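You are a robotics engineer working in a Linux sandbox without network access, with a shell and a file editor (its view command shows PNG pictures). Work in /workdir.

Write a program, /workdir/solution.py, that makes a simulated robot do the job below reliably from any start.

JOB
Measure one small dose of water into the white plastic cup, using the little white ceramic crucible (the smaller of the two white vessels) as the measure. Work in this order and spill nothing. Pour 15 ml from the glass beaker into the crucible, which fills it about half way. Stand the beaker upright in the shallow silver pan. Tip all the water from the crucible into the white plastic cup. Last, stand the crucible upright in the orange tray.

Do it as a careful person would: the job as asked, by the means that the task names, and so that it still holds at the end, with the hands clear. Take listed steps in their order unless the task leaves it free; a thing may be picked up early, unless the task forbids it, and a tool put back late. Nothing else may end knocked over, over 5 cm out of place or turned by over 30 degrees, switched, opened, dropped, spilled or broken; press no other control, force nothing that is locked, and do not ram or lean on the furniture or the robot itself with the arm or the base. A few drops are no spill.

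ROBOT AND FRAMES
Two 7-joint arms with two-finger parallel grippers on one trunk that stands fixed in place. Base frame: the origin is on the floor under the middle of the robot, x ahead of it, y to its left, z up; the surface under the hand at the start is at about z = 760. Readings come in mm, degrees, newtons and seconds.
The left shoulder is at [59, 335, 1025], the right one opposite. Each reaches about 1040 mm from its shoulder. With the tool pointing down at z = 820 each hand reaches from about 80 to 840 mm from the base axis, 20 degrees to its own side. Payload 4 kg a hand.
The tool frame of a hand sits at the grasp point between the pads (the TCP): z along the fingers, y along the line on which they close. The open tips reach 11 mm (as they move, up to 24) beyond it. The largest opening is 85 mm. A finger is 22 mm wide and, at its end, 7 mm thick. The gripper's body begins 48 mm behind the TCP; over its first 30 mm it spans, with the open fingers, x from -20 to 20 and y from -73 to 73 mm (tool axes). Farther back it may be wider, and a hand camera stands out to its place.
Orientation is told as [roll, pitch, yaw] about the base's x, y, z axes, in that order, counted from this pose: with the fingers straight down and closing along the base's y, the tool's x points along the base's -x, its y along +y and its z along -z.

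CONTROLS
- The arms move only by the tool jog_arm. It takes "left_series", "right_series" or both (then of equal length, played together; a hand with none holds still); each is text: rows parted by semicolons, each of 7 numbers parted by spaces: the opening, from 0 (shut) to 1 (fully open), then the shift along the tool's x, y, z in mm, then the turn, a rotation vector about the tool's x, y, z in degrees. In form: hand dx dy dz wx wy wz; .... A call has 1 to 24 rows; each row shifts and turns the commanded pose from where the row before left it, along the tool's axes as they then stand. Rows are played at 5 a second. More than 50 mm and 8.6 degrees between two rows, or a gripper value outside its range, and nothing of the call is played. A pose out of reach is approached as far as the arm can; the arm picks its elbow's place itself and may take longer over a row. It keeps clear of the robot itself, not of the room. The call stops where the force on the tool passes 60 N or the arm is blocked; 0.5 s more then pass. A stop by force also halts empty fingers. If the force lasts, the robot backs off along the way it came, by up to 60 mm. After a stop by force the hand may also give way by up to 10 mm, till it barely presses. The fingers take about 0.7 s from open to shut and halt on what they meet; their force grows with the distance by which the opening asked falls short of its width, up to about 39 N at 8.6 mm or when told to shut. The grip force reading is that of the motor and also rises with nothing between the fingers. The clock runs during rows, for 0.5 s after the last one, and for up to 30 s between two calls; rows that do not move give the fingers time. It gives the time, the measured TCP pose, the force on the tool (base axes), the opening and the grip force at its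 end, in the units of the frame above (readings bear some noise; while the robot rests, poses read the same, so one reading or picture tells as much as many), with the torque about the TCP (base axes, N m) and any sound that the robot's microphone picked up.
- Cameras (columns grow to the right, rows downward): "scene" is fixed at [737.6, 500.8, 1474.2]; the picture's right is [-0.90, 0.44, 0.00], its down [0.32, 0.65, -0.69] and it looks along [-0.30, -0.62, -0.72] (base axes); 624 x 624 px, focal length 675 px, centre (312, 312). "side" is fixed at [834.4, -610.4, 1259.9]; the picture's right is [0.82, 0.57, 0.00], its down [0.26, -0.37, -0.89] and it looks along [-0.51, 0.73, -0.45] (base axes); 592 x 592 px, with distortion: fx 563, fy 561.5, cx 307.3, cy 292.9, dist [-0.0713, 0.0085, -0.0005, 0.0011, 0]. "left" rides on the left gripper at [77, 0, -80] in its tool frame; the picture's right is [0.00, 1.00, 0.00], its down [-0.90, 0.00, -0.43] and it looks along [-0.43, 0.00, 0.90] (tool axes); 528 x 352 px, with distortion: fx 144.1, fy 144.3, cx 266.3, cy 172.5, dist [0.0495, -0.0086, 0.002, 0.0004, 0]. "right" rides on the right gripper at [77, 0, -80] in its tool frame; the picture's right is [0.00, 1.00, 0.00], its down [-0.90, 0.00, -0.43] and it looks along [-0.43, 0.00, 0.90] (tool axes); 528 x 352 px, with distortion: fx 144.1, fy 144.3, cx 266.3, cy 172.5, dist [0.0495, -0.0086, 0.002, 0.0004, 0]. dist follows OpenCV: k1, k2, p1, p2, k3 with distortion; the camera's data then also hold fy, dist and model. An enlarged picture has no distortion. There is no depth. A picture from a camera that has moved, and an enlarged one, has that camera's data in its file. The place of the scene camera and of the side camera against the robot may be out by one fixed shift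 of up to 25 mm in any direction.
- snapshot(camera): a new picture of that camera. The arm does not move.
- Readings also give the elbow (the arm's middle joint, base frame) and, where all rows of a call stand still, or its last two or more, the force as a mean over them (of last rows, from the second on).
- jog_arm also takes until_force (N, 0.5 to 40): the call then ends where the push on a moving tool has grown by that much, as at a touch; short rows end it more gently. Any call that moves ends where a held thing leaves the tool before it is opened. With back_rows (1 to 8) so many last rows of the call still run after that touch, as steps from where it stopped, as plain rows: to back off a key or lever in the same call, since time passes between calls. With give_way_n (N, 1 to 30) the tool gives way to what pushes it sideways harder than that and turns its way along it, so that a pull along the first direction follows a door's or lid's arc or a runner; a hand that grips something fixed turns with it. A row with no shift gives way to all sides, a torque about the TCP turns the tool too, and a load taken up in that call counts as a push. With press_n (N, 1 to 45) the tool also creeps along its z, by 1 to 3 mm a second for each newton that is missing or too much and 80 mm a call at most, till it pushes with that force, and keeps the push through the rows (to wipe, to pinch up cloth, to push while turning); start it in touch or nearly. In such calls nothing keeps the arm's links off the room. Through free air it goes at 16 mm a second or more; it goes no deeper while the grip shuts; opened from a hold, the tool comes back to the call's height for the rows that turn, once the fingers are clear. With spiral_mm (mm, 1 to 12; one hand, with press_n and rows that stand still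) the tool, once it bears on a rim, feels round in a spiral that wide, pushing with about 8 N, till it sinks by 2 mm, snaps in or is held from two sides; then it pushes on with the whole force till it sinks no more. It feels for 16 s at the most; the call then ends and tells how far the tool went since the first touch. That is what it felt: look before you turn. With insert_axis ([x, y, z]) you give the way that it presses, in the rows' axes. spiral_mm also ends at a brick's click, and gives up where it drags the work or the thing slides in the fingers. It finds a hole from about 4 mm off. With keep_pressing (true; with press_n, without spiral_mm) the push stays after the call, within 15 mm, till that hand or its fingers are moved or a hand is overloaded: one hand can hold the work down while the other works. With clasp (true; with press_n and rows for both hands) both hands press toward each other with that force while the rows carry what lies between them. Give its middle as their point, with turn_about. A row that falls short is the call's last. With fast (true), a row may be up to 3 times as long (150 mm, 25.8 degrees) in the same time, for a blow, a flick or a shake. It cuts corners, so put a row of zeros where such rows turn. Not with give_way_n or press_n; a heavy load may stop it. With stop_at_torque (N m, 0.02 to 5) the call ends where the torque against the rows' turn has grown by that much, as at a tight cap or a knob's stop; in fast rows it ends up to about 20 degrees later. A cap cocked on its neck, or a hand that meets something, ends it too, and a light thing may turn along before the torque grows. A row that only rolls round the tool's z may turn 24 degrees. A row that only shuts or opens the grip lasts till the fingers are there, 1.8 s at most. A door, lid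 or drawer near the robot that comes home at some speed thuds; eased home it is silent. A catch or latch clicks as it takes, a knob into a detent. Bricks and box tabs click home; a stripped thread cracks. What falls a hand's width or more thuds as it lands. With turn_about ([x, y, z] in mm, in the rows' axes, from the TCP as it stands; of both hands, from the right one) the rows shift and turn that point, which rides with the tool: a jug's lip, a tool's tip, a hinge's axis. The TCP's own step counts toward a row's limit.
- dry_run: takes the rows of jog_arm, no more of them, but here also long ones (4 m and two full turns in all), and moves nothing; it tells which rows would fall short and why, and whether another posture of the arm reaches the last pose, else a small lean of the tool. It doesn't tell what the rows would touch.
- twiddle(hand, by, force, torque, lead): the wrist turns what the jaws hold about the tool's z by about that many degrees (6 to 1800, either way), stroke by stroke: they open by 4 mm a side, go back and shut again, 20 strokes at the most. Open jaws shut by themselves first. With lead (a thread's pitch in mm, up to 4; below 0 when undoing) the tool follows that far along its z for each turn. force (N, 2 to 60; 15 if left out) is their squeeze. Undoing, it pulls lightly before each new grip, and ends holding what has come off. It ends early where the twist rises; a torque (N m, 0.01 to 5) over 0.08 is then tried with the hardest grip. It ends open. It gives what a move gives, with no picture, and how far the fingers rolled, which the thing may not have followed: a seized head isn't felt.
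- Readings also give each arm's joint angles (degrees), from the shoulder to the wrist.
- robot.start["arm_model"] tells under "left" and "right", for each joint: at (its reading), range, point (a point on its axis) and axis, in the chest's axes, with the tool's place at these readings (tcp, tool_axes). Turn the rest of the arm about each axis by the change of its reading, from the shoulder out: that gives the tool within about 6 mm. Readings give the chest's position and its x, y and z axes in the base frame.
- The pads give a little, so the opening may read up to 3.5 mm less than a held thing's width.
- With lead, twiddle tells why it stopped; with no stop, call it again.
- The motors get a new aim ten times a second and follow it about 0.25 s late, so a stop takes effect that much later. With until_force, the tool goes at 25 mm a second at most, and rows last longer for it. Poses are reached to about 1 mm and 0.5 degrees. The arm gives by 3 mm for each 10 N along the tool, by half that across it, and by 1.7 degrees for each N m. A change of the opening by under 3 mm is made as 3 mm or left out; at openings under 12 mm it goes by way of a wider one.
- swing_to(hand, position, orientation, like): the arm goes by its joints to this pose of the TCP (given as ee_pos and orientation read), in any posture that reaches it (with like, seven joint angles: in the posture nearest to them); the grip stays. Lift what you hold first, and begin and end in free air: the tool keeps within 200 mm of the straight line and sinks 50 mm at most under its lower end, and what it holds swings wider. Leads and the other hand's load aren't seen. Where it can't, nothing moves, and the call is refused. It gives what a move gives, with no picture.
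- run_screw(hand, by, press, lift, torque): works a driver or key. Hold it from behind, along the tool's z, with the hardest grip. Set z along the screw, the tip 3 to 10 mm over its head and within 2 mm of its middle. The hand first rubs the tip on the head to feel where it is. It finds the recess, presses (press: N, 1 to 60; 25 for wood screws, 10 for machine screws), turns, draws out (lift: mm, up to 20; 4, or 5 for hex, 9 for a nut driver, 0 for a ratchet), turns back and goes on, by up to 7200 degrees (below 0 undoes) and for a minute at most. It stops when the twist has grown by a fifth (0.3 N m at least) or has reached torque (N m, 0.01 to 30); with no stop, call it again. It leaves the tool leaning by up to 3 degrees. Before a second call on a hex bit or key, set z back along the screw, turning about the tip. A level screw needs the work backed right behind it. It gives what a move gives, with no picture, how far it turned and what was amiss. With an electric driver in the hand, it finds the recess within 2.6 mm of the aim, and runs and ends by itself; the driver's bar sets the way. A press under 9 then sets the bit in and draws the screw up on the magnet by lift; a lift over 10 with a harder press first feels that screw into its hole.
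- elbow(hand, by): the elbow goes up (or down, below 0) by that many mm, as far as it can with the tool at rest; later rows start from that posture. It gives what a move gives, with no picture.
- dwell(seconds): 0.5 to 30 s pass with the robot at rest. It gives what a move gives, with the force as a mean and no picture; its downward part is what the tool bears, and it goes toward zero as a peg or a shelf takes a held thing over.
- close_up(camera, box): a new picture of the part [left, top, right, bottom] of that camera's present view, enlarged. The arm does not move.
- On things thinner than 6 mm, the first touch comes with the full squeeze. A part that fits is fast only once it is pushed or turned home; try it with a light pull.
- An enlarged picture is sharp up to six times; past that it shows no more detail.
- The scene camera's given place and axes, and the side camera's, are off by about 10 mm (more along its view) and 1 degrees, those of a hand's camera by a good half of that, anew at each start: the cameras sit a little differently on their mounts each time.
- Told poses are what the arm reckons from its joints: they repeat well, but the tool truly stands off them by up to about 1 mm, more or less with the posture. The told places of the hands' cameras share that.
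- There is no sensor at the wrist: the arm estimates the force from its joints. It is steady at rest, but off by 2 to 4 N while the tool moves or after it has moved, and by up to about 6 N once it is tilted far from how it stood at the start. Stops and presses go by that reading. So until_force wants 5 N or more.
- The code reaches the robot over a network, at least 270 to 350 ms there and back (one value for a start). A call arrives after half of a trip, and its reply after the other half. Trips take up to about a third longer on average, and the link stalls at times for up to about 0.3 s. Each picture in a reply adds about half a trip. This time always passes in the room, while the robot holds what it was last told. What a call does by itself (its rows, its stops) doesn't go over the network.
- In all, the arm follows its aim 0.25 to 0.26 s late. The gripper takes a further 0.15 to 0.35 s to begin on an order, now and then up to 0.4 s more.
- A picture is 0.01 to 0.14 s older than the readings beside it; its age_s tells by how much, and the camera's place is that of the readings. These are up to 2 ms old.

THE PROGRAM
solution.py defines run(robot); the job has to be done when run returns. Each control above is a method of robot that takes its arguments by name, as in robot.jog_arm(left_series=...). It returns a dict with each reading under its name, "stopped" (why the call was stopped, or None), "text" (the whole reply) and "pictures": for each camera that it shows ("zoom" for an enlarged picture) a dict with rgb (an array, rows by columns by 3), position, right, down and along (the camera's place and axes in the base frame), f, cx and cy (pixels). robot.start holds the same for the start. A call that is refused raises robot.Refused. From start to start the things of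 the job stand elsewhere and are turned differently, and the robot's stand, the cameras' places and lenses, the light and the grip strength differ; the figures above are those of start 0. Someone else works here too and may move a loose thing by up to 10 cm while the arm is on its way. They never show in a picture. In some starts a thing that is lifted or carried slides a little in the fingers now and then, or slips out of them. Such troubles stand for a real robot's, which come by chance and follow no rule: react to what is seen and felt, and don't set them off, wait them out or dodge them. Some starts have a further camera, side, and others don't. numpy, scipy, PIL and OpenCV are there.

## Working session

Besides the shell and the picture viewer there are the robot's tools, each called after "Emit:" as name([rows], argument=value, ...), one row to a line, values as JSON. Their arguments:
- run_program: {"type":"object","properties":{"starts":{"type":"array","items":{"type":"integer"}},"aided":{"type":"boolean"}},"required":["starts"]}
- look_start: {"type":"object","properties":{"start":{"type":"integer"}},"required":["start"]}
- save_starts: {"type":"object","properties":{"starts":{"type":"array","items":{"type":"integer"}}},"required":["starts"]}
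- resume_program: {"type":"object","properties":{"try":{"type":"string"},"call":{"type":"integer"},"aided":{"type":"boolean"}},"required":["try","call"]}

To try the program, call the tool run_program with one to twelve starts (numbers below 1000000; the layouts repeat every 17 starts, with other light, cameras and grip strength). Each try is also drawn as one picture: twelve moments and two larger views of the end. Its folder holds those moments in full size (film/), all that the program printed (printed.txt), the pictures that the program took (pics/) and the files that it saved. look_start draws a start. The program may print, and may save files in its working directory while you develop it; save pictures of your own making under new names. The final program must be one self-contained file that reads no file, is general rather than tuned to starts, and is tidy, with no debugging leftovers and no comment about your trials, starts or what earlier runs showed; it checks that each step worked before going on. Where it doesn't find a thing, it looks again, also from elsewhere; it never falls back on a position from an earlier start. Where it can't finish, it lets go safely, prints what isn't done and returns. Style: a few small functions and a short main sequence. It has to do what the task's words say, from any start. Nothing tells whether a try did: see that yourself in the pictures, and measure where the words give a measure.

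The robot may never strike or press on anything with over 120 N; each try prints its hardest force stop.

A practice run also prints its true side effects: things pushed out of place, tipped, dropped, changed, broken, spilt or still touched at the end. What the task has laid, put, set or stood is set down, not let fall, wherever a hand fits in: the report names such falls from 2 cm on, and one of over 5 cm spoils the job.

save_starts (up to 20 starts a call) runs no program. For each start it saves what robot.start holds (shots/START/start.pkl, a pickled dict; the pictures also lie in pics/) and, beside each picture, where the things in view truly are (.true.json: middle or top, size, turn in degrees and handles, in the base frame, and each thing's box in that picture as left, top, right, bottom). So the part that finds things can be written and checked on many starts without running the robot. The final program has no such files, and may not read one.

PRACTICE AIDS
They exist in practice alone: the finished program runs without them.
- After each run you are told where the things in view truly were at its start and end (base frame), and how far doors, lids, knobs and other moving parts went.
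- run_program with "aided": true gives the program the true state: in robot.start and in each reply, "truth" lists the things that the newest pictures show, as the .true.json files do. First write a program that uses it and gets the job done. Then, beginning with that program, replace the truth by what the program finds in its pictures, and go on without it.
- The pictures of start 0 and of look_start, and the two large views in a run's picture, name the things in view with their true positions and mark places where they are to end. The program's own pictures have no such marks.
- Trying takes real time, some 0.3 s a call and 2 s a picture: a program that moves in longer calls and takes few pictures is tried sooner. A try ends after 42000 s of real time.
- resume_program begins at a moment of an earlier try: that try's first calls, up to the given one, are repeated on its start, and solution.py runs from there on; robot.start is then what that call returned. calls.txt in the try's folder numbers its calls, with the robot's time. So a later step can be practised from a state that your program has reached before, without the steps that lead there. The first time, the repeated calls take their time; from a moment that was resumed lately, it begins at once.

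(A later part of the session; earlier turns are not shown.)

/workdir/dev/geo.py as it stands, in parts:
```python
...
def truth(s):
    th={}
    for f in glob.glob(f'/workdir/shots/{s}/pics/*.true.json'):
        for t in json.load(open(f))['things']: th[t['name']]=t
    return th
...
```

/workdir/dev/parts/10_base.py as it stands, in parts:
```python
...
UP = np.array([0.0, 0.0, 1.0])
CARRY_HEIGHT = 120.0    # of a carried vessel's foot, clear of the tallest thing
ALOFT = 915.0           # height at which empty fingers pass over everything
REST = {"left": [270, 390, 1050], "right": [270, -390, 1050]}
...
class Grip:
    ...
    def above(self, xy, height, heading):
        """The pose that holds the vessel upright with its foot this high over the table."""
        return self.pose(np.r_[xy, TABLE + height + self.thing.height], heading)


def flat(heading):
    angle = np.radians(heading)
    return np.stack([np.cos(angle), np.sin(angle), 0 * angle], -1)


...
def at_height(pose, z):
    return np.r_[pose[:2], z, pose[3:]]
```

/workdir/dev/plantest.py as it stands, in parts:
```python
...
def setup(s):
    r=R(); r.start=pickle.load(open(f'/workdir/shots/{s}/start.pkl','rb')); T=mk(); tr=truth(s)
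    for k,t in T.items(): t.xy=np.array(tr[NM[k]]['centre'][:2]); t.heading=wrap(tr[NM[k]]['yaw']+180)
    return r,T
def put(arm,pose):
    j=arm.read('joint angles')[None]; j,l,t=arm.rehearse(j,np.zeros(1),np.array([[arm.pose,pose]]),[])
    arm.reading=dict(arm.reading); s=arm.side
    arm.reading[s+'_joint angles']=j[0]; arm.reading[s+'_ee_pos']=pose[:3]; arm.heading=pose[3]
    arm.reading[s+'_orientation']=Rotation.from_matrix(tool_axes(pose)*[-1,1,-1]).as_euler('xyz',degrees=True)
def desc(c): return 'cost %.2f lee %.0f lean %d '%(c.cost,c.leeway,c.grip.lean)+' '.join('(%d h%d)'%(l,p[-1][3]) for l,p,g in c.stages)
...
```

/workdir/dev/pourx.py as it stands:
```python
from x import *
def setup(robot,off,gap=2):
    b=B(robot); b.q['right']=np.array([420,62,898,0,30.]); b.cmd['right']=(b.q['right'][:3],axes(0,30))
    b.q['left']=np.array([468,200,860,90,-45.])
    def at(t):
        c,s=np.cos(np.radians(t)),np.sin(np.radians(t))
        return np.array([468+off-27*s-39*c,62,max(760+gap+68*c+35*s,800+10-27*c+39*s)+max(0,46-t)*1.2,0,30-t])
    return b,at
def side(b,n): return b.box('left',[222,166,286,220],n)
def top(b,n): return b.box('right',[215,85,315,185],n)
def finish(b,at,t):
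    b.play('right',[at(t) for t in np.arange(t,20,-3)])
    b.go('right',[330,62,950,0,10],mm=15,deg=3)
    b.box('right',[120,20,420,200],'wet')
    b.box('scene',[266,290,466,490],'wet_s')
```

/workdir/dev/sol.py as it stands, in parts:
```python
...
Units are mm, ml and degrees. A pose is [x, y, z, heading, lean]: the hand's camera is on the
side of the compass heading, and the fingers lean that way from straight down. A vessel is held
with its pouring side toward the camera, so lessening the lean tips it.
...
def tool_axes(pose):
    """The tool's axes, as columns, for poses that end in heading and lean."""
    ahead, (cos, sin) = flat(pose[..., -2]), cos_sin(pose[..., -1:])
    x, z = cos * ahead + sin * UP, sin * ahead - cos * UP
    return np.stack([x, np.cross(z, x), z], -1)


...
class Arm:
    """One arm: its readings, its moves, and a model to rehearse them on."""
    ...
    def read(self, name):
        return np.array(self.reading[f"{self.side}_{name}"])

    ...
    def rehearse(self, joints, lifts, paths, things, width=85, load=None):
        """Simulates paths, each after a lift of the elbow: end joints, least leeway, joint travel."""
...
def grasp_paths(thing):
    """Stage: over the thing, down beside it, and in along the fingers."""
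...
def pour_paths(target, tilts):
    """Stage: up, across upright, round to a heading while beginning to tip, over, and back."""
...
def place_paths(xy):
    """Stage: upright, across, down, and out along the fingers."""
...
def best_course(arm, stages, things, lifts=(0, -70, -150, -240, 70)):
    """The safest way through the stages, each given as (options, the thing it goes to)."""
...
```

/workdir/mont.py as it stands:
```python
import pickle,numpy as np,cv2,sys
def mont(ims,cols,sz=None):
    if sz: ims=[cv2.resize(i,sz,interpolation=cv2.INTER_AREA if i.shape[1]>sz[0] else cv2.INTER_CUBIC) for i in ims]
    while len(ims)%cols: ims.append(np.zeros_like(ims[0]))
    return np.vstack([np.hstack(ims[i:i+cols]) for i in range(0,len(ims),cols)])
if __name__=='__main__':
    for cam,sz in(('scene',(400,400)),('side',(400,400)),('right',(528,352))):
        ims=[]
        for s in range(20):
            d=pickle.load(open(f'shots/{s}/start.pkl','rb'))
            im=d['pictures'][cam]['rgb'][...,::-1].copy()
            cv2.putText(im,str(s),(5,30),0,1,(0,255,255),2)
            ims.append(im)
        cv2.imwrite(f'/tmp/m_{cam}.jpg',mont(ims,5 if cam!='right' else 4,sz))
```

```bash
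cd /workdir; cat dev/parts/20_arm.py; cat dev/parts/40_plan.py; cat dev/plantest.py; cat dev/build.sh
```

```text
class Arm:
    """One arm: its readings, its moves, and a model to rehearse them on."""

    def __init__(self, robot, side):
        self.robot, self.side, self.reading = robot, side, robot.start
        self.model = {key: np.array(value) for key, value in robot.start["arm_model"][side].items()}
        self.chest = np.array(robot.start["chest position"])
        self.heading = {"left": -180.0, "right": 180.0}[side]
        self.opening, self.grip = 1.0, None
        self.lens = robot.start["pictures"][side]
        self.mount = self.axes.T @ (self.lens["position"] - self.position)
        self.mount_axes = self.axes.T @ np.stack([self.lens[k] for k in ("right", "down", "along")], 1)
        self.mount_error = None

    def read(self, name):
        return np.array(self.reading[f"{self.side}_{name}"])

    @property
    def position(self):
        return self.read("ee_pos")

    @property
    def axes(self):
        turn = Rotation.from_euler("xyz", self.read("orientation"), degrees=True)
        return turn.as_matrix() * [-1, 1, -1]

    @property
    def pose(self):
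        x, y, z = self.axes.T
        heading = self.heading + wrap(bearing(y) + 90 - self.heading)
        return np.r_[self.position, heading, np.degrees(np.arctan2(x[2], -z[2]))]

    def play(self, poses, **options):
        """One row for each pose, in one call. Tells whether the last pose was reached."""
        position, axes, rows = self.position, self.axes, []
        for pose in poses:
            turn = Rotation.from_matrix(axes.T @ tool_axes(pose)).as_rotvec(degrees=True)
            rows.append(" ".join(f"{v:.3f}" for v in [self.opening, *(pose[:3] - position) @ axes, *turn]))
            position, axes = pose[:3], tool_axes(pose)
        self.reading = self.robot.jog_arm(**{f"{self.side}_series": ";".join(rows)}, **options)
        self.heading = min((pose[3] for pose in poses), key=lambda h: abs(wrap(h - self.pose[3])))
        return not self.reading["stopped"] and np.abs(self.pose - poses[-1]).max() < 4

    def glide(self, *poses, mm=None, degrees=None, **options):
        """Passes through the poses, easing in and out, at most so far in a row."""
        mm, degrees = mm or (22 if self.grip else 40), degrees or (6 if self.grip else 8)
        path = np.array([self.pose, *poses])
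        steps = np.diff(path, axis=0)
        rows = np.maximum(np.linalg.norm(steps[:, :3], axis=1) / mm, np.linalg.norm(steps[:, 3:], axis=1) / degrees)
        marks = np.r_[0, np.cumsum(rows + 1e-6)]
        calls = int(marks[-1] // 14.5) + 1
        ease = np.linspace(0, 1, int(1.5 * marks[-1] / calls) + 3)[1:]
        for call in range(calls):
            times = (call + ease ** 2 * (3 - 2 * ease)) * marks[-1] / calls
            if not self.play(np.stack([np.interp(times, marks, column) for column in path.T], 1), **options):
                return False
        return True

    def go(self, *poses, **options):
        """Goes to each pose in turn."""
        for pose in poses:
            if not (self.glide(pose, **options) or self.glide(pose, **options)):
                raise Trouble(f"the {self.side} arm did not get to {np.round(pose)}")

    def set_fingers(self, width):
        self.opening = min(1.0, width / 85)
        self.reading = self.robot.jog_arm(**{f"{self.side}_series": f"{self.opening:.3f} 0 0 0 0 0 0;" * 3
                                             + f"{self.opening:.3f} 0 0 0 0 0 0"})

    def chain(self, joints):
        """For rows of joint angles: TCP, tool axes, and a point on and direction of each joint."""
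        turn, shift, points, axes = np.eye(3)[None], self.chest[None], [], []
        for point, axis, angle in zip(self.model["point"], self.model["axis"], (joints - self.model["at"]).T):
            cos, sin = cos_sin(angle[:, None, None])
            spin = cos * np.eye(3) + sin * np.cross(np.eye(3), axis) + (1 - cos) * np.outer(axis, axis)
            joint = turn @ point + shift
            turn = turn @ spin
            shift = joint - turn @ point
            points.append(turn @ point + shift)
            axes.append(turn @ axis)
        return (turn @ self.model["tcp"] + shift, turn @ self.model["tool_axes"].T,
                np.stack(points, 1), np.stack(axes, 1))

    def follow(self, joints, poses, lift=0.0):
        """The least change of the joints toward the poses that also lifts the elbow by so much."""
        tcp, tool, points, axes = self.chain(joints)
        jacobian = np.concatenate([np.cross(axes, tcp[:, None] - points) / 300, axes], 2)
        turn = np.cross(tool, tool_axes(poses), axis=1).sum(2) / 2
        miss = np.c_[(poses[:, :3] - tcp) / 300, turn]
        inverse = np.linalg.solve(jacobian.transpose(0, 2, 1) @ jacobian + 1e-4 * np.eye(6), jacobian.transpose(0, 2, 1))
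        change = np.einsum("nkj,nk->nj", inverse, miss)
        if np.any(lift):
            rise = np.cross(axes, points[:, 3:4] - points)[..., 2] * (np.arange(7) < 3)
            rise -= np.einsum("njk,nk->nj", jacobian, np.einsum("nkj,nj->nk", inverse, rise))
            size = np.linalg.norm(rise, axis=1, keepdims=True) + 1e-6
            change += rise / size * np.clip(lift[:, None] / size, -0.25, 0.25) * np.minimum(1, size / 15)
        return joints + np.degrees(np.clip(change, -0.5, 0.5))

    def leeway(self, joints, poses, things, width, load):
        """Roughly in mm, how far each posture is from a collision, a joint's limit or falling short."""
        tcp, tool, points, _ = self.chain(joints)
        hand = np.array([[x, y * side, z, radius] for side in (-1, 1) for x, y, z, radius in (
            (0, width / 2 + 3, 8, 9), (0, width / 2 + 7, -15, 13), (0, width / 4 + 28, -55, 24), (68, 22, -165, 30))]
            + [[0, 0, z, 45] for z in (-100, -165, -235)] + [[-48, 0, -110, 28], [*self.mount - [0, 0, 10], 26]])
        hand_points = tcp[:, None] + hand[:, :3] @ tool.transpose(0, 2, 1)
        share = np.array([0, 0.25, 0.5, 0.75, 1])[:, None]
        links = np.concatenate([points[:, 3:4] * (1 - share) + points[:, 5:6] * share,
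                                points[:, 3:4] * 0.7 + points[:, 1:2] * 0.3], 1)
        body, radii = np.concatenate([hand_points, links], 1), np.r_[hand[:, 3], [52] * 6]
        other_arm = np.sort([[-FAR, 200, 0], [340, FAR, FAR]] * np.array([1, -np.sign(REST[self.side][1]), 1]), 0)
        gaps = [np.linalg.norm(np.maximum(low - body, 0) + np.maximum(body - high, 0), axis=2) - radii
                for low, high in [*KEEP_OUT, other_arm]]
        gaps += [thing.distance(hand_points) - hand[:, 3] for thing in things]
        if load:
            spots, radius, obstacles = load
            gaps += [thing.distance(tcp[:, None] + spots @ tool.transpose(0, 2, 1)) - radius for thing in obstacles]
        low, high = self.model["range"].T
        gaps += [1.5 * (np.minimum(joints - low, high - joints) - 3), 0.7 * (joints[:, 3:4] - 18)]
        return np.concatenate(gaps, 1).min(1) - 5 * np.maximum(np.linalg.norm(poses[:, :3] - tcp, axis=1) - 4, 0)

    def rehearse(self, joints, lifts, paths, things, width=85, load=None):
        """Simulates paths, each after a lift of the elbow: end joints, least leeway, joint travel."""
        least, travel = np.full(len(paths), np.inf), np.abs(lifts) / 4
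        goal = self.chain(joints)[2][:, 3, 2] + lifts
        for _ in range(10 if np.any(lifts) else 0):
            joints = self.follow(joints, paths[:, 0], goal - self.chain(joints)[2][:, 3, 2])
        for begin, end in zip(paths.transpose(1, 0, 2), paths.transpose(1, 0, 2)[1:]):
            count = int(np.max(np.abs(end - begin) / [45, 45, 25, 18, 10])) + 1
            for share in np.arange(1, count + 1) / count:
                poses = begin + (end - begin) * share
                before, joints = joints, self.follow(self.follow(joints, poses), poses)
                travel = travel + np.abs(joints - before).max(1)
                least = np.minimum(least, self.leeway(joints, poses, things, width, load))
        return joints, least, travel


@dataclass
class Course:
    """A rehearsed way through one or more stages of a job."""
    pose: np.ndarray
    joints: np.ndarray
    grip: Grip
    cost: float = 0.0
    leeway: float = np.inf
    stages: list = field(default_factory=list)      # (lift of the elbow, path, grip) for each


def headings(pose, step=15):
    """Headings that the wrist may be able to turn to."""
    return pose[3] + np.arange(-270, 271, step)


def grasp_paths(thing):
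    """Stage: over the thing, down beside it, and in along the fingers."""
    def options(pose, _):
        beaker = thing.name == "beaker"
        turns = thing.heading + np.array([-360, 0, 360]) if beaker else headings(pose, 20)
        for heading, lean in product(turns, (0, 10, 20, 30, 40, 50, 60) if beaker else (35, 45, 55)):
            cos, sin = cos_sin(lean)
            grip = Grip(thing, lean, np.array([sin, 0, -cos]) * ((26 - lean / 20) if beaker else 6))
            held = grip.above(thing.xy, 0, heading)
            near = backed_off(held, 75)
            if abs(heading - pose[3]) < 330:
                yield [at_height(near, ALOFT), near, held], grip, abs(lean - (30 if beaker else 45)) / 100
    return options


def tilted(grip, target, heading, tilt, gap=0.0):
    """The pose that has the held vessel's lip over the target, as low as is safe."""
    vessel, (cos, sin) = grip.thing, cos_sin(tilt)
    if vessel.name == "beaker":
        reach, short = 39.5, 3.0
        height = max(2 + vessel.height * cos - 4.5 * sin, target.height + 12) + max(0, 40 - tilt)
    else:
        reach, short = vessel.radius, 5.0
        height = target.height + max(5 + vessel.height * cos - 8 * sin, 10)
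    lip = np.r_[target.xy, TABLE + height + gap] - short * flat(heading)
    return grip.pose(lip - reach * (cos * flat(heading) - sin * UP), heading, tilt)


def pour_paths(target, tilts):
    """Stage: up, across upright, round to a heading while beginning to tip, over, and back."""
    def options(pose, grip):
        for heading, swing in product(headings(pose), (-70, 0, 70)):
            arrival = grip.above(target.xy - 40 * flat(heading + swing)[:2], CARRY_HEIGHT, heading + swing)
            curve = [tilted(grip, target, heading, tilt) for tilt in tilts]
            turned = tilted(grip, target, heading, tilts[0], gap=40)
            yield [at_height(pose, arrival[2]), arrival, turned, *curve, curve[1], turned], grip, abs(swing) / 1000
    return options


def place_paths(xy):
    """Stage: upright, across, down, and out along the fingers."""
    def options(pose, grip):
        for heading, swing in product(headings(pose), (-70, 0, 70)):
            over, down = grip.above(xy, CARRY_HEIGHT, heading), grip.above(xy, 4, heading)
            risen = np.r_[pose[:2], max(pose[2], over[2]), pose[3] + swing, grip.lean]
            yield [risen, over, down, backed_off(down, 75)], grip, abs(swing) / 1000
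    return options


def rehearse_stage(arm, courses, options, things, target, lifts):
    """Extends each course by each option. Keeps the best few for each way of holding the vessel."""
    trials = [(course, lift, np.array([course.pose, *path]), grip, bias) for course in courses
              for path, grip, bias in options(course.pose, course.grip) for lift in lifts]
    vessel, load = trials[0][3] and trials[0][3].thing, None
    others = [thing for thing in things if thing is not vessel]
    if courses[0].grip:
        depths = np.linspace(0.2, 0.85, 3)[:, None] * vessel.height
        spots = [grip.rim - depths * tool_axes(np.array([0, grip.lean]))[2] for _, _, _, grip, _ in trials]
        load = np.array(spots), vessel.radius + 4, [thing for thing in others if thing is not target]
    joints, leeway, travel = arm.rehearse(
        np.array([trial[0].joints for trial in trials]), np.array([trial[1] for trial in trials], float),
        np.array([trial[2] for trial in trials]), others, min(85, 2 * vessel.radius + 16) if vessel else 85, load)
    costs = np.exp(-np.maximum(leeway, -5) / 12) + np.maximum(-leeway, 0) / 2 + travel / 2500
    longer = [Course(path[-1], end, grip, course.cost + bias + cost, min(course.leeway, least),
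                     course.stages + [(lift, path[1:], grip)])
              for (course, lift, path, grip, bias), end, least, cost in zip(trials, joints, leeway, costs)]
    kept = {}
    for course in sorted(longer, key=lambda course: course.cost):
        kind = kept.setdefault(course.grip and course.grip.lean, [])
        if len(kind) < 3 and all(abs(course.pose[3] - other.pose[3]) > 40 for other in kind):
            kind.append(course)
    best = sorted((course for kind in kept.values() for course in kind), key=lambda course: course.cost)
    return [course for course in best if course.cost < best[0].cost + 3][:8]


def best_course(arm, stages, things, lifts=(0, -70, -150, -240, 70)):
    """The safest way through the stages, each given as (options, the thing it goes to)."""
    courses = [Course(arm.pose, arm.read("joint angles"), arm.grip)]
    for options, target in stages:
        courses = rehearse_stage(arm, courses, options, things, target, lifts)
        lifts = (0, -90, 90)
    return courses[0]


import sys,pickle,time; sys.path.insert(0,'/workdir/dev')
from sol import *
from geo import truth
np.set_printoptions(suppress=True,precision=0,linewidth=200)
class R: pass
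def mk():
    return dict(beaker=Thing('beaker',35.5,95,2.5),crucible=Thing('crucible',21,40,2.7),cup=Thing('cup',31,61,1),pan=Thing('pan',45,15,1),tray=Thing('tray',4,24,2,(53.5,33.5)))
NM={'beaker':'lab beaker','crucible':'crucible','cup':'plastic cup','pan':'weighing pan','tray':'small sample tray'}
def setup(s):
    r=R(); r.start=pickle.load(open(f'/workdir/shots/{s}/start.pkl','rb')); T=mk(); tr=truth(s)
    for k,t in T.items(): t.xy=np.array(tr[NM[k]]['centre'][:2]); t.heading=wrap(tr[NM[k]]['yaw']+180)
    return r,T
def put(arm,pose):
    j=arm.read('joint angles')[None]; j,l,t=arm.rehearse(j,np.zeros(1),np.array([[arm.pose,pose]]),[])
    arm.reading=dict(arm.reading); s=arm.side
    arm.reading[s+'_joint angles']=j[0]; arm.reading[s+'_ee_pos']=pose[:3]; arm.heading=pose[3]
    arm.reading[s+'_orientation']=Rotation.from_matrix(tool_axes(pose)*[-1,1,-1]).as_euler('xyz',degrees=True)
def desc(c): return 'cost %.2f lee %.0f lean %d '%(c.cost,c.leeway,c.grip.lean)+' '.join('(%d h%d)'%(l,p[-1][3]) for l,p,g in c.stages)
if __name__=='__main__':
  for s in map(int,sys.argv[1:]):
    r,T=setup(s); things=list(T.values()); t0=time.time()
    a=Arm(r,'right'); put(a,np.array([330,-250,960,90,0.]))
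    c=best_course(a,[(grasp_paths(T['beaker']),None),(pour_paths(T['crucible'],(25,40,52,63)),T['crucible']),(place_paths(T['pan'].xy),T['pan'])],things)
    print(s,'B',desc(c),'%.1fs'%(time.time()-t0),end=' | '); t0=time.time()
    T['beaker'].xy=T['pan'].xy
    a=Arm(r,'left'); put(a,np.array([330,250,960,-90,0.]))
    c=best_course(a,[(grasp_paths(T['crucible']),None),(pour_paths(T['cup'],(20,45,75,110)),T['cup']),(place_paths(T['tray'].xy),T['tray'])],things)
    print('C',desc(c),'%.1fs'%(time.time()-t0),flush=True)
cd /workdir; cat dev/parts/*.py > dev/sol.py
```

View /workdir/start0/pics/000_scene.png

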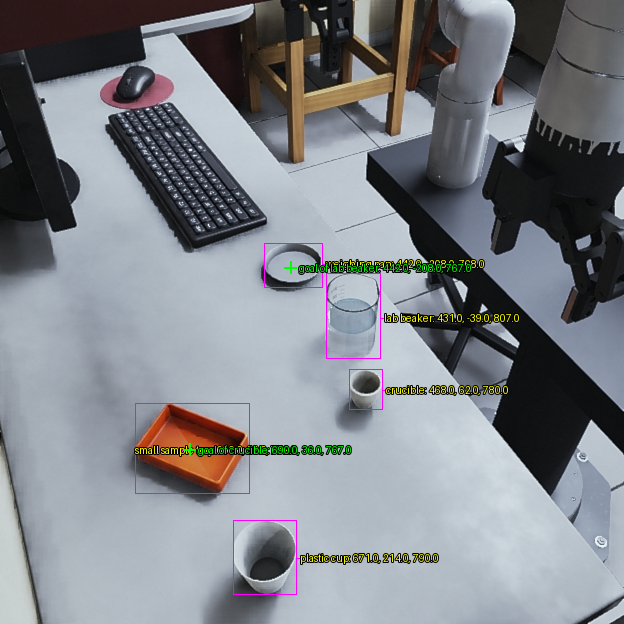

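```bash
cd /workdir; cat dev/geo.py dev/show.py dev/x.py; cat solution.py; python3 - <<'E'
import sys; sys.path.insert(0,'dev')
from geo import truth
import pickle, numpy as np
np.set_printoptions(suppress=True,precision=1,linewidth=200)
for s in range(17):
    t=truth(s); st=pickle.load(open(f'shots/{s}/start.pkl','rb'))
    print(s,*['%s(%d,%d)'%(k.split()[-1][:3],*t[k]['centre'][:2]) for k in ['lab beaker','crucible','plastic cup','weighing pan','small sample tray']],'spout %d'%((t['lab beaker']['yaw']+360)%360-180), list(st['pictures']))
st=pickle.load(open(f'shots/0/start.pkl','rb'))
for k,v in st['arm_model']['right'].items(): print(k,np.array(v))
E
```

```text
import pickle,cv2,numpy as np,json,glob,sys
def proj(c,X):
    v=np.asarray(X,float)-c['position']; z=v@c['along']; x=v@c['right']/z; y=v@c['down']/z
    k=c.get('dist',[0,0,0,0]); q=x*x+y*y; m=1+k[0]*q+k[1]*q*q
    return np.stack([c['cx']+c['f']*(x*m+2*k[2]*x*y+k[3]*(q+2*x*x)),c['cy']+c.get('fy',c['f'])*(y*m+k[2]*(q+2*y*y)+2*k[3]*x*y)],-1)
def circ(c,r,n=72):
    a=np.linspace(0,2*np.pi,n,endpoint=False); return np.asarray(c,float)+r*np.stack([np.cos(a),np.sin(a),0*a],-1)
def samp(im,uv): return cv2.remap(im,uv[...,0].astype('f4').reshape(1,-1),uv[...,1].astype('f4').reshape(1,-1),cv2.INTER_LINEAR).reshape(uv.shape[:-1]+im.shape[2:])
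def truth(s):
    th={}
    for f in glob.glob(f'/workdir/shots/{s}/pics/*.true.json'):
        for t in json.load(open(f))['things']: th[t['name']]=t
    return th
if __name__=='__main__':
  for s in range(20):
    d=pickle.load(open(f'shots/{s}/start.pkl','rb')); b=np.array(truth(s)['lab beaker']['centre']); out=[]
    for cam in('scene','side'):
        c=d['pictures'][cam]; im=c['rgb'].astype('f4'); g=cv2.GaussianBlur(im.mean(2),(0,0),.7); bl=cv2.GaussianBlur(np.log((im[...,2]+5)/(im[...,0]+5)),(0,0),1)
        R=[proj(c,circ([b[0],b[1],855],r)) for r in(31,34.5,38)]
        best=max(((np.mean(np.minimum(samp(g,R[0]+[u,v]),samp(g,R[2]+[u,v]))-samp(g,R[1]+[u,v]))),u,v) for u in np.arange(-30,31,1.) for v in np.arange(-30,31,1.))
        o=np.array(best[1:])
        sc=[(np.mean(samp(bl,proj(c,circ([b[0],b[1],760+h],29))+o)-samp(bl,proj(c,circ([b[0],b[1],760+h],37))+o)),h) for h in np.arange(25,80,.5)]
        out.append(max(sc)[1])
    print(s,out,end='; ')
import pickle,cv2,numpy as np,sys,glob
sys.path.insert(0,'/workdir')
from mont import mont
def get(f):
    if f.endswith('.png') or f.endswith('.jpg'): return cv2.imread(f)
    r=pickle.load(open(f if f.endswith('.pkl') else f+'.pkl','rb')); return list(r['pictures'].values())[0]['rgb'][...,::-1].copy()
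def show(files,cols=3,out='/tmp/a.png',sz=(528,354)):
    ims=[]
    for f in files:
        p=get(f) if isinstance(f,str) else f
        k=min(sz[0]/p.shape[1],sz[1]/p.shape[0])
        p=cv2.resize(p,None,fx=k,fy=k,interpolation=cv2.INTER_AREA)[:sz[1],:sz[0]]
        q=np.zeros((sz[1],sz[0],3),np.uint8); q[:p.shape[0],:p.shape[1]]=p
        if isinstance(f,str): cv2.putText(q,f.split('/')[-1],(3,14),0,.5,(0,255,255),1)
        ims.append(q)
    cv2.imwrite(out,mont(ims,cols))
if __name__=='__main__':
    d=sys.argv[1]; show([d+'/'+n for n in sys.argv[3:]],int(sys.argv[2]))
import numpy as np, pickle, os, sys, time
from scipy.spatial.transform import Rotation as Rot
R0=np.diag([-1.,1,-1])
Z=np.array([0,0,1.])
def pose(r,h): return np.array(r[h+'_ee_pos']), Rot.from_euler('xyz',r[h+'_orientation'],degrees=True).as_matrix()@R0
def axes(head,lean): return Rot.from_euler('yz',[lean,head-180],degrees=True).as_matrix()@R0
def hd(a): return np.array([np.cos(np.radians(a)),np.sin(np.radians(a)),0])
def rows_for(cur,path,g):
    rows=[];p,R=cur
    for q in path:
        R2=axes(q[3],q[4])
        rows.append(' '.join('%.3f'%v for v in [g,*(R.T@(q[:3]-p)),*Rot.from_matrix(R.T@R2).as_rotvec(degrees=True)]))
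        p,R=q[:3],R2
    return rows,(p,R)
class B:
    def __init__(s,robot):
        s.robot=robot; s.r=robot.start
        s.cmd={h:pose(s.r,h) for h in('left','right')}
        s.q={h:np.r_[s.cmd[h][0],a,0] for h,a in(('left',-180),('right',180))}
        s.g={h:(1 if s.r[h+'_finger_force']<10 else 0) for h in s.q}
    def go(s,h,q,g=None,mm=30,deg=7,hold=0,**kw):
        q=np.array(q,float); d=q-s.q[h]
        if g is not None: s.g[h]=g
        n=int(max(np.linalg.norm(d[:3])/mm,np.linalg.norm(d[3:])/deg))+1
        s.play(h,[s.q[h]+d*(i+1)/n for i in range(n)]+[q]*hold,**kw)
    def play(s,h,path,**kw):
        rows,s.cmd[h]=rows_for(s.cmd[h],path,s.g[h]); s.q[h]=q=path[-1]
        for i in range(0,len(rows),24):
            s.r=s.robot.jog_arm(**{h+'_series':';'.join(rows[i:i+24])},**kw)
            if s.r['stopped']: break
        p,R=pose(s.r,h)
        e=Rot.from_matrix(axes(q[3],q[4]).T@R).as_rotvec(degrees=True)
        print('%.1f'%s.r['clock'],h,np.round(q,1),'err',np.round(p-q[:3],1),np.round(e,2),s.r['stopped'],s.r[h+'_joint angles'],'w',s.r[h+'_gripper_width'],s.r[h+'_finger_force'],s.r[h+'_wrist_force'])
        if s.r['stopped'] or np.linalg.norm(p-q[:3])>3 or np.linalg.norm(e)>1.2: print('SHORT',s.r['text'].split('\n')[-1]); s.cmd[h]=(p,R); s.q[h]=np.r_[p,q[3:]]
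    def save(s,r,name):
        r=dict(r); r['state']={k:v for k,v in s.r.items() if k!='pictures'}
        pickle.dump(r,open(name+'.pkl','wb'))
    def snap(s,cam,name):
        r=s.robot.snapshot(camera=cam); s.save(r,name); return r
    def box(s,cam,box,name):
        r=s.robot.close_up(camera=cam,box=box); s.save(r,name); return r
    def zoom(s,cam,P,rad,name):
        c0=s.robot.start['pictures'][cam]; c=dict(c0)
        if cam in s.q:
            p0,R0_=pose(s.robot.start,cam); p,R=pose(s.r,cam); D=R@R0_.T
            c['position']=p+D@(c0['position']-p0)
            for k in('right','down','along'): c[k]=D@c0[k]
        v=np.array(P)-c['position']; z=v@c['along']; x=v@c['right']/z; y=v@c['down']/z
        k=c.get('dist',[0,0]); q=x*x+y*y; m=1+k[0]*q+k[1]*q*q
        u=c['cx']+c['f']*x*m; w=c['cy']+c['f']*y*m; a=c['f']*rad/z
        H,W=c0['rgb'].shape[:2]
        return s.box(cam,[max(0,int(u-a)),max(0,int(w-a)),min(W,int(u+a)),min(H,int(w+a))],name)
import sys; sys.path.insert(0,'/workdir/dev')
from pourx import *
P={17:(-3,[52,55,58,59,59,59,55,51,47]),34:(-3,[52,55,57]+[57]*9+[54,51,48]),51:(-10,[52,54.5,56]+[56]*18+[52,48]),68:(-3,[52,55,58,61,61,57,53,49,47])}
def run(robot):
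    t0=time.time()
    off,seq=P[int(os.getcwd().split('start')[-1])]
    b=B(robot); h='right'
    bk=np.array([431,-39,807.]); cr=np.array([468,62,780.]); sp=190; A=30
    b.go(h,[380,-200,950,180,0]); b.r=robot.elbow(hand=h,by=-220)
    b.go('left',[430,260,1000,90,0])
    b.go('left',[431,110,880,90,-40]); b.zoom('left',bk,60,'lvl0')
    b.go('left',[468,200,860,90,-45])
    G=np.array([bk[0],bk[1],828]); zt=axes(sp,A)[:,2]
    b.go(h,[*(G+[0,0,110]),sp,A]); b.go(h,[*(G-zt*80),sp,A]); b.zoom(h,bk+[0,0,30],50,'pre')
    b.go(h,[*G,sp,A],mm=15)
    b.go(h,[*G,sp,A],g=0,hold=6); print('gripped',time.time()-t0)
    b.go(h,[*(G+[0,0,70]),sp,A],mm=10)
    b.go(h,[420,62,898,0,30],mm=12,deg=6); print('carried',time.time()-t0)
    b.go(h,[330,62,900,0,30],mm=15); b.zoom(h,[468,62,760],90,'dry')
    b.go(h,[420,62,898,0,30],mm=15)
    _,at=setup(robot,off)
    b.play(h,[at(t) for t in np.arange(3,48.1,3)]+[at(49)]*3)
    b.zoom(h,[468,62,805],35,'p0'); print('ready',time.time()-t0)
    b.play(h,[at(t) for t in seq]);print('poured',time.time()-t0)
    b.zoom(h,[468,62,805],35,'p1')
    b.play(h,[at(t) for t in np.arange(44,39,-2)])
    b.zoom(h,[468,62,805],35,'p2')
    b.play(h,[at(t) for t in np.arange(36,-1,-4)]);print('back',time.time()-t0)
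    b.go(h,[330,62,900,0,30],mm=15); b.zoom(h,[468,62,760],90,'wet')
    b.go(h,[*(G+[0,0,70]),sp,A],mm=12,deg=7); b.go(h,[*G,sp,A],mm=10); b.go(h,[*G,sp,A],g=1,hold=5)
    b.go(h,[*(G-zt*80),sp,A]); b.zoom(h,bk+[0,0,30],50,'post')
    b.go(h,[400,-250,940,180,0])
    b.go('left',[431,110,880,90,-40]); b.zoom('left',bk,60,'lvl1')
    b.go('left',[468,62+10,900,90,-45]); b.zoom('left',[468,62,795],26,'c1')
    print('end',time.time()-t0)
0 bea(431,-39) cru(468,62) cup(671,214) pan(442,-208) tra(690,36) spout -170 ['scene', 'right', 'left', 'side']
1 bea(416,-220) cru(551,53) cup(501,136) pan(577,-135) tra(700,166) spout -160 ['scene', 'right', 'left', 'side']
2 bea(505,-203) cru(721,-17) cup(488,58) pan(705,-127) tra(533,239) spout 8 ['scene', 'right', 'left', 'side']
3 bea(551,-182) cru(476,27) cup(550,12) pan(771,-107) tra(697,167) spout -92 ['scene', 'right', 'left', 'side']
4 bea(596,-82) cru(541,134) cup(482,252) pan(597,-211) tra(389,117) spout 5 ['scene', 'right', 'left', 'side']
5 bea(526,-266) cru(507,-17) cup(599,56) pan(778,-131) tra(790,191) spout 4 ['scene', 'right', 'left', 'side']
6 bea(391,9) cru(381,-86) cup(628,268) pan(657,-168) tra(617,-18) spout -81 ['scene', 'right', 'left', 'side']
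7 bea(436,-189) cru(530,-98) cup(469,277) pan(568,-215) tra(672,128) spout -61 ['scene', 'right', 'left', 'side']
8 bea(564,-225) cru(393,-153) cup(431,29) pan(611,-65) tra(515,296) spout 53 ['scene', 'right', 'left', 'side']
9 bea(485,-241) cru(459,-98) cup(690,252) pan(692,-53) tra(792,128) spout -176 ['scene', 'right', 'left', 'side']
10 bea(547,-175) cru(425,-8) cup(518,226) pan(757,-28) tra(689,139) spout -106 ['scene', 'right', 'left', 'side']
11 bea(436,27) cru(580,193) cup(534,300) pan(652,-200) tra(692,130) spout -63 ['scene', 'right', 'left', 'side']
12 bea(532,71) cru(495,-29) cup(432,147) pan(643,-196) tra(686,129) spout -103 ['scene', 'right', 'left', 'side']
13 bea(435,-117) cru(410,39) cup(492,96) pan(550,-166) tra(607,50) spout -161 ['scene', 'right', 'left', 'side']
14 bea(392,-64) cru(395,-175) cup(390,45) pan(595,10) tra(580,171) spout -168 ['scene', 'right', 'left', 'side']
15 bea(636,-234) cru(490,-95) cup(550,240) pan(764,-253) tra(626,-76) spout 171 ['scene', 'right', 'left', 'side']
16 bea(687,-222) cru(422,-178) cup(521,110) pan(573,-171) tra(737,-9) spout 132 ['scene', 'right', 'left', 'side']
at [ -4.8  14.7 -37.7  78.1   8.9  90.2 148.2]
range [[-175.  175.]
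 [-126.  126.]
 [-175.  175.]
 [   2.  145.]
 [-175.  175.]
 [-117.  117.]
 [-175.  175.]]
point [[  60.  -330.  -128.4]
 [  59.5 -335.4    0. ]
 [ 112.3 -346.2  203.5]
 [ 162.3 -345.4  407.9]
 [ 335.9 -229.9  409.3]
 [ 425.8 -173.8  409.5]
 [ 425.5 -173.5  242.1]]
axis [[ 0.   0.   1. ]
 [ 0.1  1.   0. ]
 [-0.3  0.  -1. ]
 [-0.5  0.8  0.2]
 [-0.8 -0.5 -0. ]
 [-0.5  0.8  0. ]
 [ 0.  -0.   1. ]]
slides [False False False False False False False]
tcp [ 425.3 -173.5  100. ]
tool_axes [[-1. -0.  0.]
 [-0.  1.  0.]
 [-0.  0. -1.]]
```

```bash
cd /workdir; cat > dev/plandiag.py <<'E'
import sys; sys.path.insert(0,'/workdir/dev')
from plantest import *
import sol,inspect,textwrap
src=textwrap.dedent(inspect.getsource(Arm.leeway)).replace("    return np.concatenate(gaps, 1).min(1)","    self.gaps=gaps; self.miss=np.linalg.norm(poses[:, :3] - tcp, axis=1)\n    return np.concatenate(gaps, 1).min(1)")
exec(src,sol.__dict__); base=sol.leeway
LOG=[]
def lw(self,joints,poses,things,width,load):
    v=base(self,joints,poses,things,width,load)
    if len(v)==1:
        names=['desk','wall','cab','mon','keyb','bench','instr','beam','mast','oarm']+[t.name for t in things]+(['L'+t.name for t in load[2]] if load else [])+['jlim','straight']
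        i=int(np.argmin([g.min() for g in self.gaps])); LOG.append((v[0],names[i],int(self.gaps[i].argmin()),self.miss[0],poses[0],joints[0]))
    return v
Arm.leeway=lw
def diag(a,c,things,targets):
    j=a.read('joint angles')[None]; pose=a.pose; g0=a.grip
    for (lift,path,grip),target in zip(c.stages,targets):
        LOG.clear(); v=grip.thing; others=[t for t in things if t is not v]; load=None
        if g0:
            depths = np.linspace(0.2, 0.85, 3)[:, None] * v.height
            load=np.array([grip.rim - depths * tool_axes(np.array([0, grip.lean]))[2]]),v.radius+4,[t for t in others if t is not target]
        j,l,t=a.rehearse(j,np.array([float(lift)]),np.array([[pose,*path]]),others,min(85,2*v.radius+16),load)
        w=min(LOG,key=lambda r:r[0]); print('    lift',lift,'lee %.0f'%w[0],w[1],w[2],'miss %.0f'%w[3],w[4],w[5])
        pose=path[-1]; g0=grip
if __name__=='__main__':
  for s in map(int,sys.argv[1:]):
    r,T=setup(s); things=list(T.values())
    a=Arm(r,'right'); put(a,np.array([330,-250,960,90,0.]))
    c=best_course(a,[(grasp_paths(T['beaker']),None),(pour_paths(T['crucible'],(25,40,52,63)),T['crucible']),(place_paths(T['pan'].xy),T['pan'])],things)
    print(s,'B',desc(c)); diag(a,c,things,[None,T['crucible'],T['pan']])
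E
sh dev/build.sh; python3 dev/plandiag.py 0 1 2 6 9 11 12 13 14 15 16
```

```text
0 B cost 8.94 lee -7 lean 0 (0 h190) (90 h-20) (-90 h-80)
    lift 0 lee 25 cab 17 miss 0 [431. -39. 915. 190.   0.] [ 11.  37. -44.  92.  28.  63. 128.]
    lift 90 lee -6 cab 17 miss 0 [427.  77. 931. -20.  -8.] [ 67.  46.  48.  71. -38.  83. -40.]
    lift -90 lee -4 cab 17 miss 0 [421.  79. 931. -20.  -8.] [ 78.  63.  88.  73. -68. 104. -25.]
1 B cost 30.48 lee -26 lean 10 (0 h200) (90 h110) (-90 h20)
    lift 0 lee 6 cab 17 miss 0 [ 414. -220.  921.  184.    9.] [-16.  30. -46. 102.  20.  65. 147.]
    lift 90 lee -26 cab 17 miss 0 [ 439. -165.  950.  164.   10.] [ 25.  25.   8.  93.  -9.  70. 151.]
    lift -90 lee -26 cab 17 miss 0 [568.   6. 950.  40.  10.] [ 67.  59.  84.  73. -66.  87.  46.]
2 B cost 303.39 lee -465 lean 10 (0 h8) (-90 h128) (0 h53)
    lift 0 lee 24 cab 17 miss 0 [ 492. -205.  915.    8.   10.] [  3.  23. -19. 107.  14.  42. -22.]
    lift -90 lee -134 straight 0 miss 30 [739. -55. 908. 110.  -9.] [ 21.  73. -69.  13.  73. 103.  77.]
    lift 0 lee -1856 jlim 5 miss 357 [752. -56. 950.  58.  10.] [ 28.  78. -33.  -0.  85. 174. 103.]
6 B cost 8.60 lee -13 lean 20 (-70 h-81) (90 h-51) (-90 h69)
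    lift -70 lee 16 oarm 17 miss 0 [387.  34. 900. -81.  20.] [  45.   45.  -22.   75.   27.   82. -153.]
    lift 90 lee 40 straight 0 miss 0 [391.   9. 950. -81.  20.] [  55.   37.    2.   76.   13.   82. -138.]
    lift -90 lee -13 cab 17 miss 0 [ 657. -168.  950.   69.   20.] [-23.  70. -95.  69.  66.  82.  20.]
9 B cost 34.87 lee -30 lean 0 (0 h184) (-90 h259) (0 h214)
    lift 0 lee 2 cab 17 miss 0 [ 459. -242.  922.  168.    0.] [-20.  29. -47. 103.  25.  58. 132.]
    lift -90 lee -30 cab 17 miss 0 [ 485. -241.  949.  184.    0.] [-32.  49. -82.  96.  49.  80. 127.]
    lift 0 lee -30 cab 17 miss 0 [513. -50. 949. 250.   0.] [ -1.  60. -84.  75.  59.  92. 178.]
11 B cost 415.50 lee -606 lean 0 (0 h-63) (0 h162) (90 h252)
    lift 0 lee 22 cab 17 miss 0 [436.  27. 915. -63.   0.] [  51.   35.   12.   83.   -8.   63. -100.]
    lift 0 lee -1333 cab 16 miss 260 [604. 165. 922. 127. -12.] [ 26.  47. -31.  24.  23.  82.  47.]
    lift 90 lee -820 cab 16 miss 158 [630. 136. 949. 234.   0.] [ 35.  55. -17.  16.  14.  83. 189.]
12 B cost 32.57 lee -26 lean 10 (70 h-103) (-90 h-73) (0 h-88)
    lift 70 lee -3 cab 16 miss 0 [516.  53. 919. -85.   9.] [  49.   50.   13.   54.   -2.   82. -125.]
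    lift -90 lee -26 cab 17 miss 1 [508.  40. 950. -88.  10.] [  69.   62.   79.   56.  -51.  100. -100.]
    lift 0 lee -26 cab 17 miss 0 [513. -24. 950. -76.  10.] [ 71.  56.  78.  70. -45.  90. -80.]
13 B cost 18.25 lee -30 lean 0 (0 h199) (0 h-56) (-90 h-116)
    lift 0 lee 23 cab 17 miss 0 [ 435. -117.  915.  199.    0.] [  9.  28. -30. 100.  16.  56. 154.]
    lift 0 lee 2 cab 17 miss 0 [ 435. -117.  949.  199.    0.] [  8.  26. -31.  97.  15.  62. 156.]
    lift -90 lee -30 cab 17 miss 0 [ 550. -166.  949. -116.    0.] [ 57.  58.  89.  82. -58.  94. -91.]
14 B cost 17.48 lee -31 lean 0 (0 h192) (0 h102) (-90 h147)
    lift 0 lee 25 cup 5 miss 0 [392. -64. 829. 192.   0.] [  8.  42. -48. 107.  41.  50. 116.]
    lift 0 lee 24 crucible 12 miss 0 [ 404. -218.  835.  102.  -63.] [ 45.  57. -12. 100.  49.  87.  12.]
    lift -90 lee -31 cab 17 miss 0 [ 500. -107.  949.  124.    0.] [-11.  58. -85.  84.  57.  90.  53.]
15 B cost 27.75 lee -20 lean 20 (-70 h171) (0 h141) (0 h51)
    lift -70 lee -20 cab 17 miss 0 [ 454. -246.  943.  120.    8.] [-39.  55. -91. 100.  49.  82.  62.]
    lift 0 lee -13 cab 17 miss 0 [ 559. -158.  950.  151.   20.] [-13.  70. -90.  58.  53. 105. 100.]
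    lift 0 lee -13 cab 17 miss 0 [ 764. -253.  950.   51.   20.] [-20.  65. -71.  47.  50.  77.  28.]
16 B cost 31.62 lee -31 lean 20 (-70 h132) (-90 h42) (0 h-3)
    lift -70 lee -26 cab 16 miss 0 [ 538. -245.  935.  113.   11.] [-31.  50. -69.  84.  36.  75.  76.]
    lift -90 lee -40 cab 17 miss 9 [ 645. -221.  950.  129.   20.] [ -13.   82. -124.   46.   86.  119.   88.]
    lift 0 lee -9 cab 17 miss 0 [ 573. -171.  950.   -3.   20.] [ -20.   66. -100.   96.   85.   94.  -81.]
```

```bash
cd /workdir; python3 - <<'E'
import re
p='dev/parts/40_plan.py'; s=open(p).read()
s=s.replace("arrival = grip.above(target.xy - 40 * flat(heading + swing)[:2], CARRY_HEIGHT, heading + swing)","arrival = at_height(grip.above(target.xy - 40 * flat(heading + swing)[:2], 0, heading + swing), ALOFT)")
s=s.replace("""            over, down = grip.above(xy, CARRY_HEIGHT, heading), grip.above(xy, 4, heading)
            risen = np.r_[pose[:2], max(pose[2], over[2]), pose[3] + swing, grip.lean]
            yield [risen, over, down,""","""            down = grip.above(xy, 4, heading)
            risen = np.r_[pose[:2], ALOFT, pose[3] + swing, grip.lean]
            yield [risen, at_height(down, ALOFT), down,""")
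open(p,'w').write(s)
p='dev/parts/10_base.py'; s=open(p).read()
s=s.replace("CARRY_HEIGHT = 120.0    # of a carried vessel's foot, clear of the tallest thing\n","").replace("ALOFT = 915.0           # height at which empty fingers pass over everything","ALOFT = 910.0           # height at which the fingers, and what they hold, pass over everything")
open(p,'w').write(s)
E
sh dev/build.sh; python3 dev/plandiag.py $(seq 0 16)
```

```text
0 B cost 1.05 lee 17 lean 0 (0 h190) (90 h-50) (0 h-125)
    lift 0 lee 29 cab 17 miss 0 [431. -39. 910. 190.   0.] [ 11.  37. -44.  92.  28.  62. 127.]
    lift 90 lee 19 cab 17 miss 0 [440.  95. 905. -50.  -8.] [ 70.  50.  56.  74. -49.  80. -64.]
    lift 0 lee 17 Lcrucible 2 miss 0 [437.  56. 910. -61.   0.] [ 77.  49.  61.  80. -43.  76. -74.]
1 B cost 1.99 lee 2 lean 0 (-70 h200) (-90 h230) (-90 h185)
    lift -70 lee 35 jlim 3 miss 0 [ 342. -246.  953.  106.    0.] [-27.   9. -48. 119.   8.  55.  80.]
    lift -90 lee 2 cab 15 miss 0 [508. -46. 910. 217.   0.] [ -1.  60. -78.  79.  58.  85. 144.]
    lift -90 lee 8 cab 17 miss 0 [583.  91. 910. 160.   0.] [ 25.  71. -76.  35.  68.  98. 101.]
2 B cost 139.22 lee -174 lean 30 (0 h8) (90 h23) (90 h-52)
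    lift 0 lee -12 jlim 3 miss 9 [ 468. -208.  910.    8.   30.] [ 41.  12.  22. 133.  22.   5. -33.]
    lift 90 lee -245 jlim 3 miss 48 [682. -34. 836.  23. -33.] [ 21.  87.   9. -13.  -9. 117.  -0.]
    lift 90 lee -97 jlim 3 miss 0 [676. -36. 903. -12.  18.] [  7.  81.  69. -60. -69. 108. -73.]
3 B cost 1.70 lee 1 lean 30 (70 h-92) (-90 h73) (-90 h28)
    lift 70 lee 13 cab 15 miss 0 [ 552. -145.  910.  -92.   30.] [  39.   48.   10.   65.   17.   84. -128.]
    lift -90 lee 18 mast 13 miss 0 [ 516. -114.  910.  -26.   30.] [ 80.  38.  58. 107. -11.  34. -50.]
    lift -90 lee 2 Lcup 2 miss 0 [550. -45. 910.  60.  30.] [-20.  53. -72. 101.  60.  40. -12.]
4 B cost 0.92 lee 15 lean 40 (0 h5) (0 h125) (0 h95)
    lift 0 lee 28 jlim 3 miss 4 [ 504. -119.  920.   22.   32.] [ 37.  17.  12. 123.  -8.   8.   4.]
    lift 0 lee 15 straight 0 miss 0 [565.  99. 836. 125. -23.] [ 39.  71. -47.  39.  64.  93.  58.]
    lift 0 lee 16 straight 0 miss 0 [569.  94. 910. 125.  40.] [  6.  77. -78.  41.  33.  85.  80.]
5 B cost 0.78 lee 16 lean 30 (-150 h4) (0 h124) (0 h64)
    lift -150 lee 16 jlim 3 miss 0 [ 489. -269.  895.    4.   30.] [-38.  31. -65. 131.  89.  33. -91.]
    lift 0 lee 21 jlim 3 miss 0 [ 526. -266.  850.    4.   30.] [-30.  40. -57. 128. 102.  36. -99.]
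    lift 0 lee 21 straight 0 miss 0 [ 778. -131.  910.   64.   30.] [-14.  74. -82.  47.  57.  69.  34.]
6 B cost 0.86 lee 16 lean 20 (-70 h-81) (90 h114) (-90 h69)
    lift -70 lee 16 oarm 17 miss 0 [387.  34. 900. -81.  20.] [  45.   45.  -22.   75.   27.   82. -153.]
    lift 90 lee 30 jlim 3 miss 1 [395. -75. 910.  43.  20.] [  6.  18. -36. 122.  22.  24. -15.]
    lift -90 lee 22 Lcrucible 2 miss 0 [ 401. -131.  910.  114.   20.] [-31.  64. -94. 108.  51.  70.  40.]
7 B cost 0.88 lee 14 lean 30 (0 h-61) (-90 h-31) (0 h-46)
    lift 0 lee 20 jlim 3 miss 1 [ 379. -198.  932.    6.   17.] [  8.   5. -21. 128.  16.  32. -35.]
    lift -90 lee 18 cab 15 miss 0 [488. -73. 896. -31.   5.] [  -4.   58.  -78.   90.   62.   82. -111.]
    lift 0 lee 14 Lcrucible 2 miss 0 [ 508. -108.  910.  -35.   30.] [   5.   50.  -67.  100.   75.   84. -130.]
8 B cost 0.43 lee 19 lean 30 (0 h53) (-90 h98) (0 h68)
    lift 0 lee 33 cab 17 miss 0 [ 457. -253.  930.   68.   18.] [-42.  27. -55. 112.   9.  43.  54.]
    lift -90 lee 36 cab 13 miss 0 [ 399. -195.  836.   98.  -33.] [  9.  54. -58. 106.  60.  88.   3.]
    lift 0 lee 21 Lcrucible 2 miss 0 [ 400. -202.  910.   98.   30.] [-52.  65. -95. 116.  46.  60.  41.]
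9 B cost 2.35 lee 6 lean 0 (70 h184) (0 h-41) (-90 h-86)
    lift 70 lee 6 cab 16 miss 0 [ 485. -241.  910.  184.    0.] [-15.  31. -40. 100.  24.  58. 150.]
    lift 0 lee 6 cab 16 miss 0 [ 485. -241.  910.  184.    0.] [-16.  32. -41. 100.  24.  58. 150.]
    lift -90 lee 7 straight 0 miss 0 [692. -53. 910. -86.   0.] [ 36.  70.  77.  28. -69. 102. -95.]
10 B cost 1.10 lee 12 lean 40 (0 h-106) (0 h-31) (0 h-16)
    lift 0 lee 12 jlim 5 miss 0 [ 560. -129.  910. -106.   40.] [  42.   63.   23.   41.    9.  106. -132.]
    lift 0 lee 23 mast 13 miss 0 [391.  13. 910. -31.  40.] [  78.   36.   13.   98.   38.   59. -122.]
    lift 0 lee 14 Lcrucible 2 miss 0 [425.  12. 910. -29.  40.] [  75.   37.   13.   97.   40.   57. -119.]
11 B cost 534.27 lee -875 lean 10 (0 h-63) (-90 h-63) (-90 h-108)
    lift 0 lee 35 jlim 3 miss 0 [ 341. -218.  954.   73.    1.] [ 13.   6.  -9. 119.   0.  54.  52.]
    lift -90 lee -187 straight 0 miss 41 [553. 225. 899. -46.  -9.] [ 49.  69.  46.  13. -52. 101. -85.]
    lift -90 lee -1000 cab 17 miss 194 [557. 237. 910. -63.  10.] [  50.   65.   99.   10.  -84.  119. -108.]
12 B cost 2.17 lee -0 lean 10 (70 h-103) (-90 h-73) (-90 h-73)
    lift 70 lee -0 cab 16 miss 0 [516.  53. 915. -85.   9.] [  49.   50.   13.   55.   -3.   81. -125.]
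    lift -90 lee 13 cab 17 miss 0 [508.  40. 910. -88.  10.] [ 70.  64.  78.  60. -52.  95. -99.]
    lift -90 lee 13 cab 17 miss 0 [513. -24. 910. -73.  10.] [ 73.  72.  99.  74. -65.  99. -66.]
13 B cost 1.56 lee 9 lean 0 (0 h199) (-90 h-71) (-90 h169)
    lift 0 lee 26 cab 17 miss 0 [ 435. -117.  910.  199.    0.] [  9.  28. -30. 101.  17.  55. 154.]
    lift -90 lee 13 cup 1 miss 0 [394.  84. 832. -71. -52.] [ -4.  59. -45. 104. -34.  26. -62.]
    lift -90 lee 9 cab 17 miss 0 [494. -76. 910.  83.   0.] [ -7.  65. -88.  85.  65.  91.   5.]
14 B cost 1.17 lee 13 lean 10 (70 h192) (0 h87) (-90 h102)
    lift 70 lee 16 cab 16 miss 0 [405. -61. 910. 192.  10.] [  8.  40. -46.  90.  23.  71. 134.]
    lift 0 lee 24 cab 17 miss 0 [392. -89. 910. 174.  10.] [  3.  35. -44.  97.  18.  65. 123.]
    lift -90 lee 13 cab 16 miss 0 [ 494. -107.  910.  130.   10.] [-16.  64. -87.  86.  55.  84.  61.]
15 B cost 11.96 lee -19 lean 10 (-70 h171) (0 h126) (-90 h36)
    lift -70 lee -15 cab 17 miss 0 [ 489. -243.  935.  130.    5.] [-34.  58. -89.  94.  53.  85.  72.]
    lift 0 lee 13 cab 17 miss 0 [526. -97. 906. 178.   4.] [ -8.  67. -87.  77.  63.  94. 109.]
    lift -90 lee 13 cab 17 miss 0 [ 519. -135.  910.  126.   10.] [ -17.   76. -103.   83.   69.   99.   55.]
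16 B cost 17.55 lee -29 lean 20 (-70 h132) (0 h132) (-90 h102)
    lift -70 lee -23 cab 16 miss 0 [ 538. -245.  932.  113.   11.] [-31.  50. -69.  84.  36.  75.  76.]
    lift 0 lee 3 straight 0 miss 0 [ 687. -222.  910.  132.   20.] [ -6.  73. -65.  22.  42. 106. 114.]
    lift -90 lee 20 cab 17 miss 0 [ 455. -215.  905.  132.   12.] [-34.  64. -91.  99.  53.  83.  68.]
```

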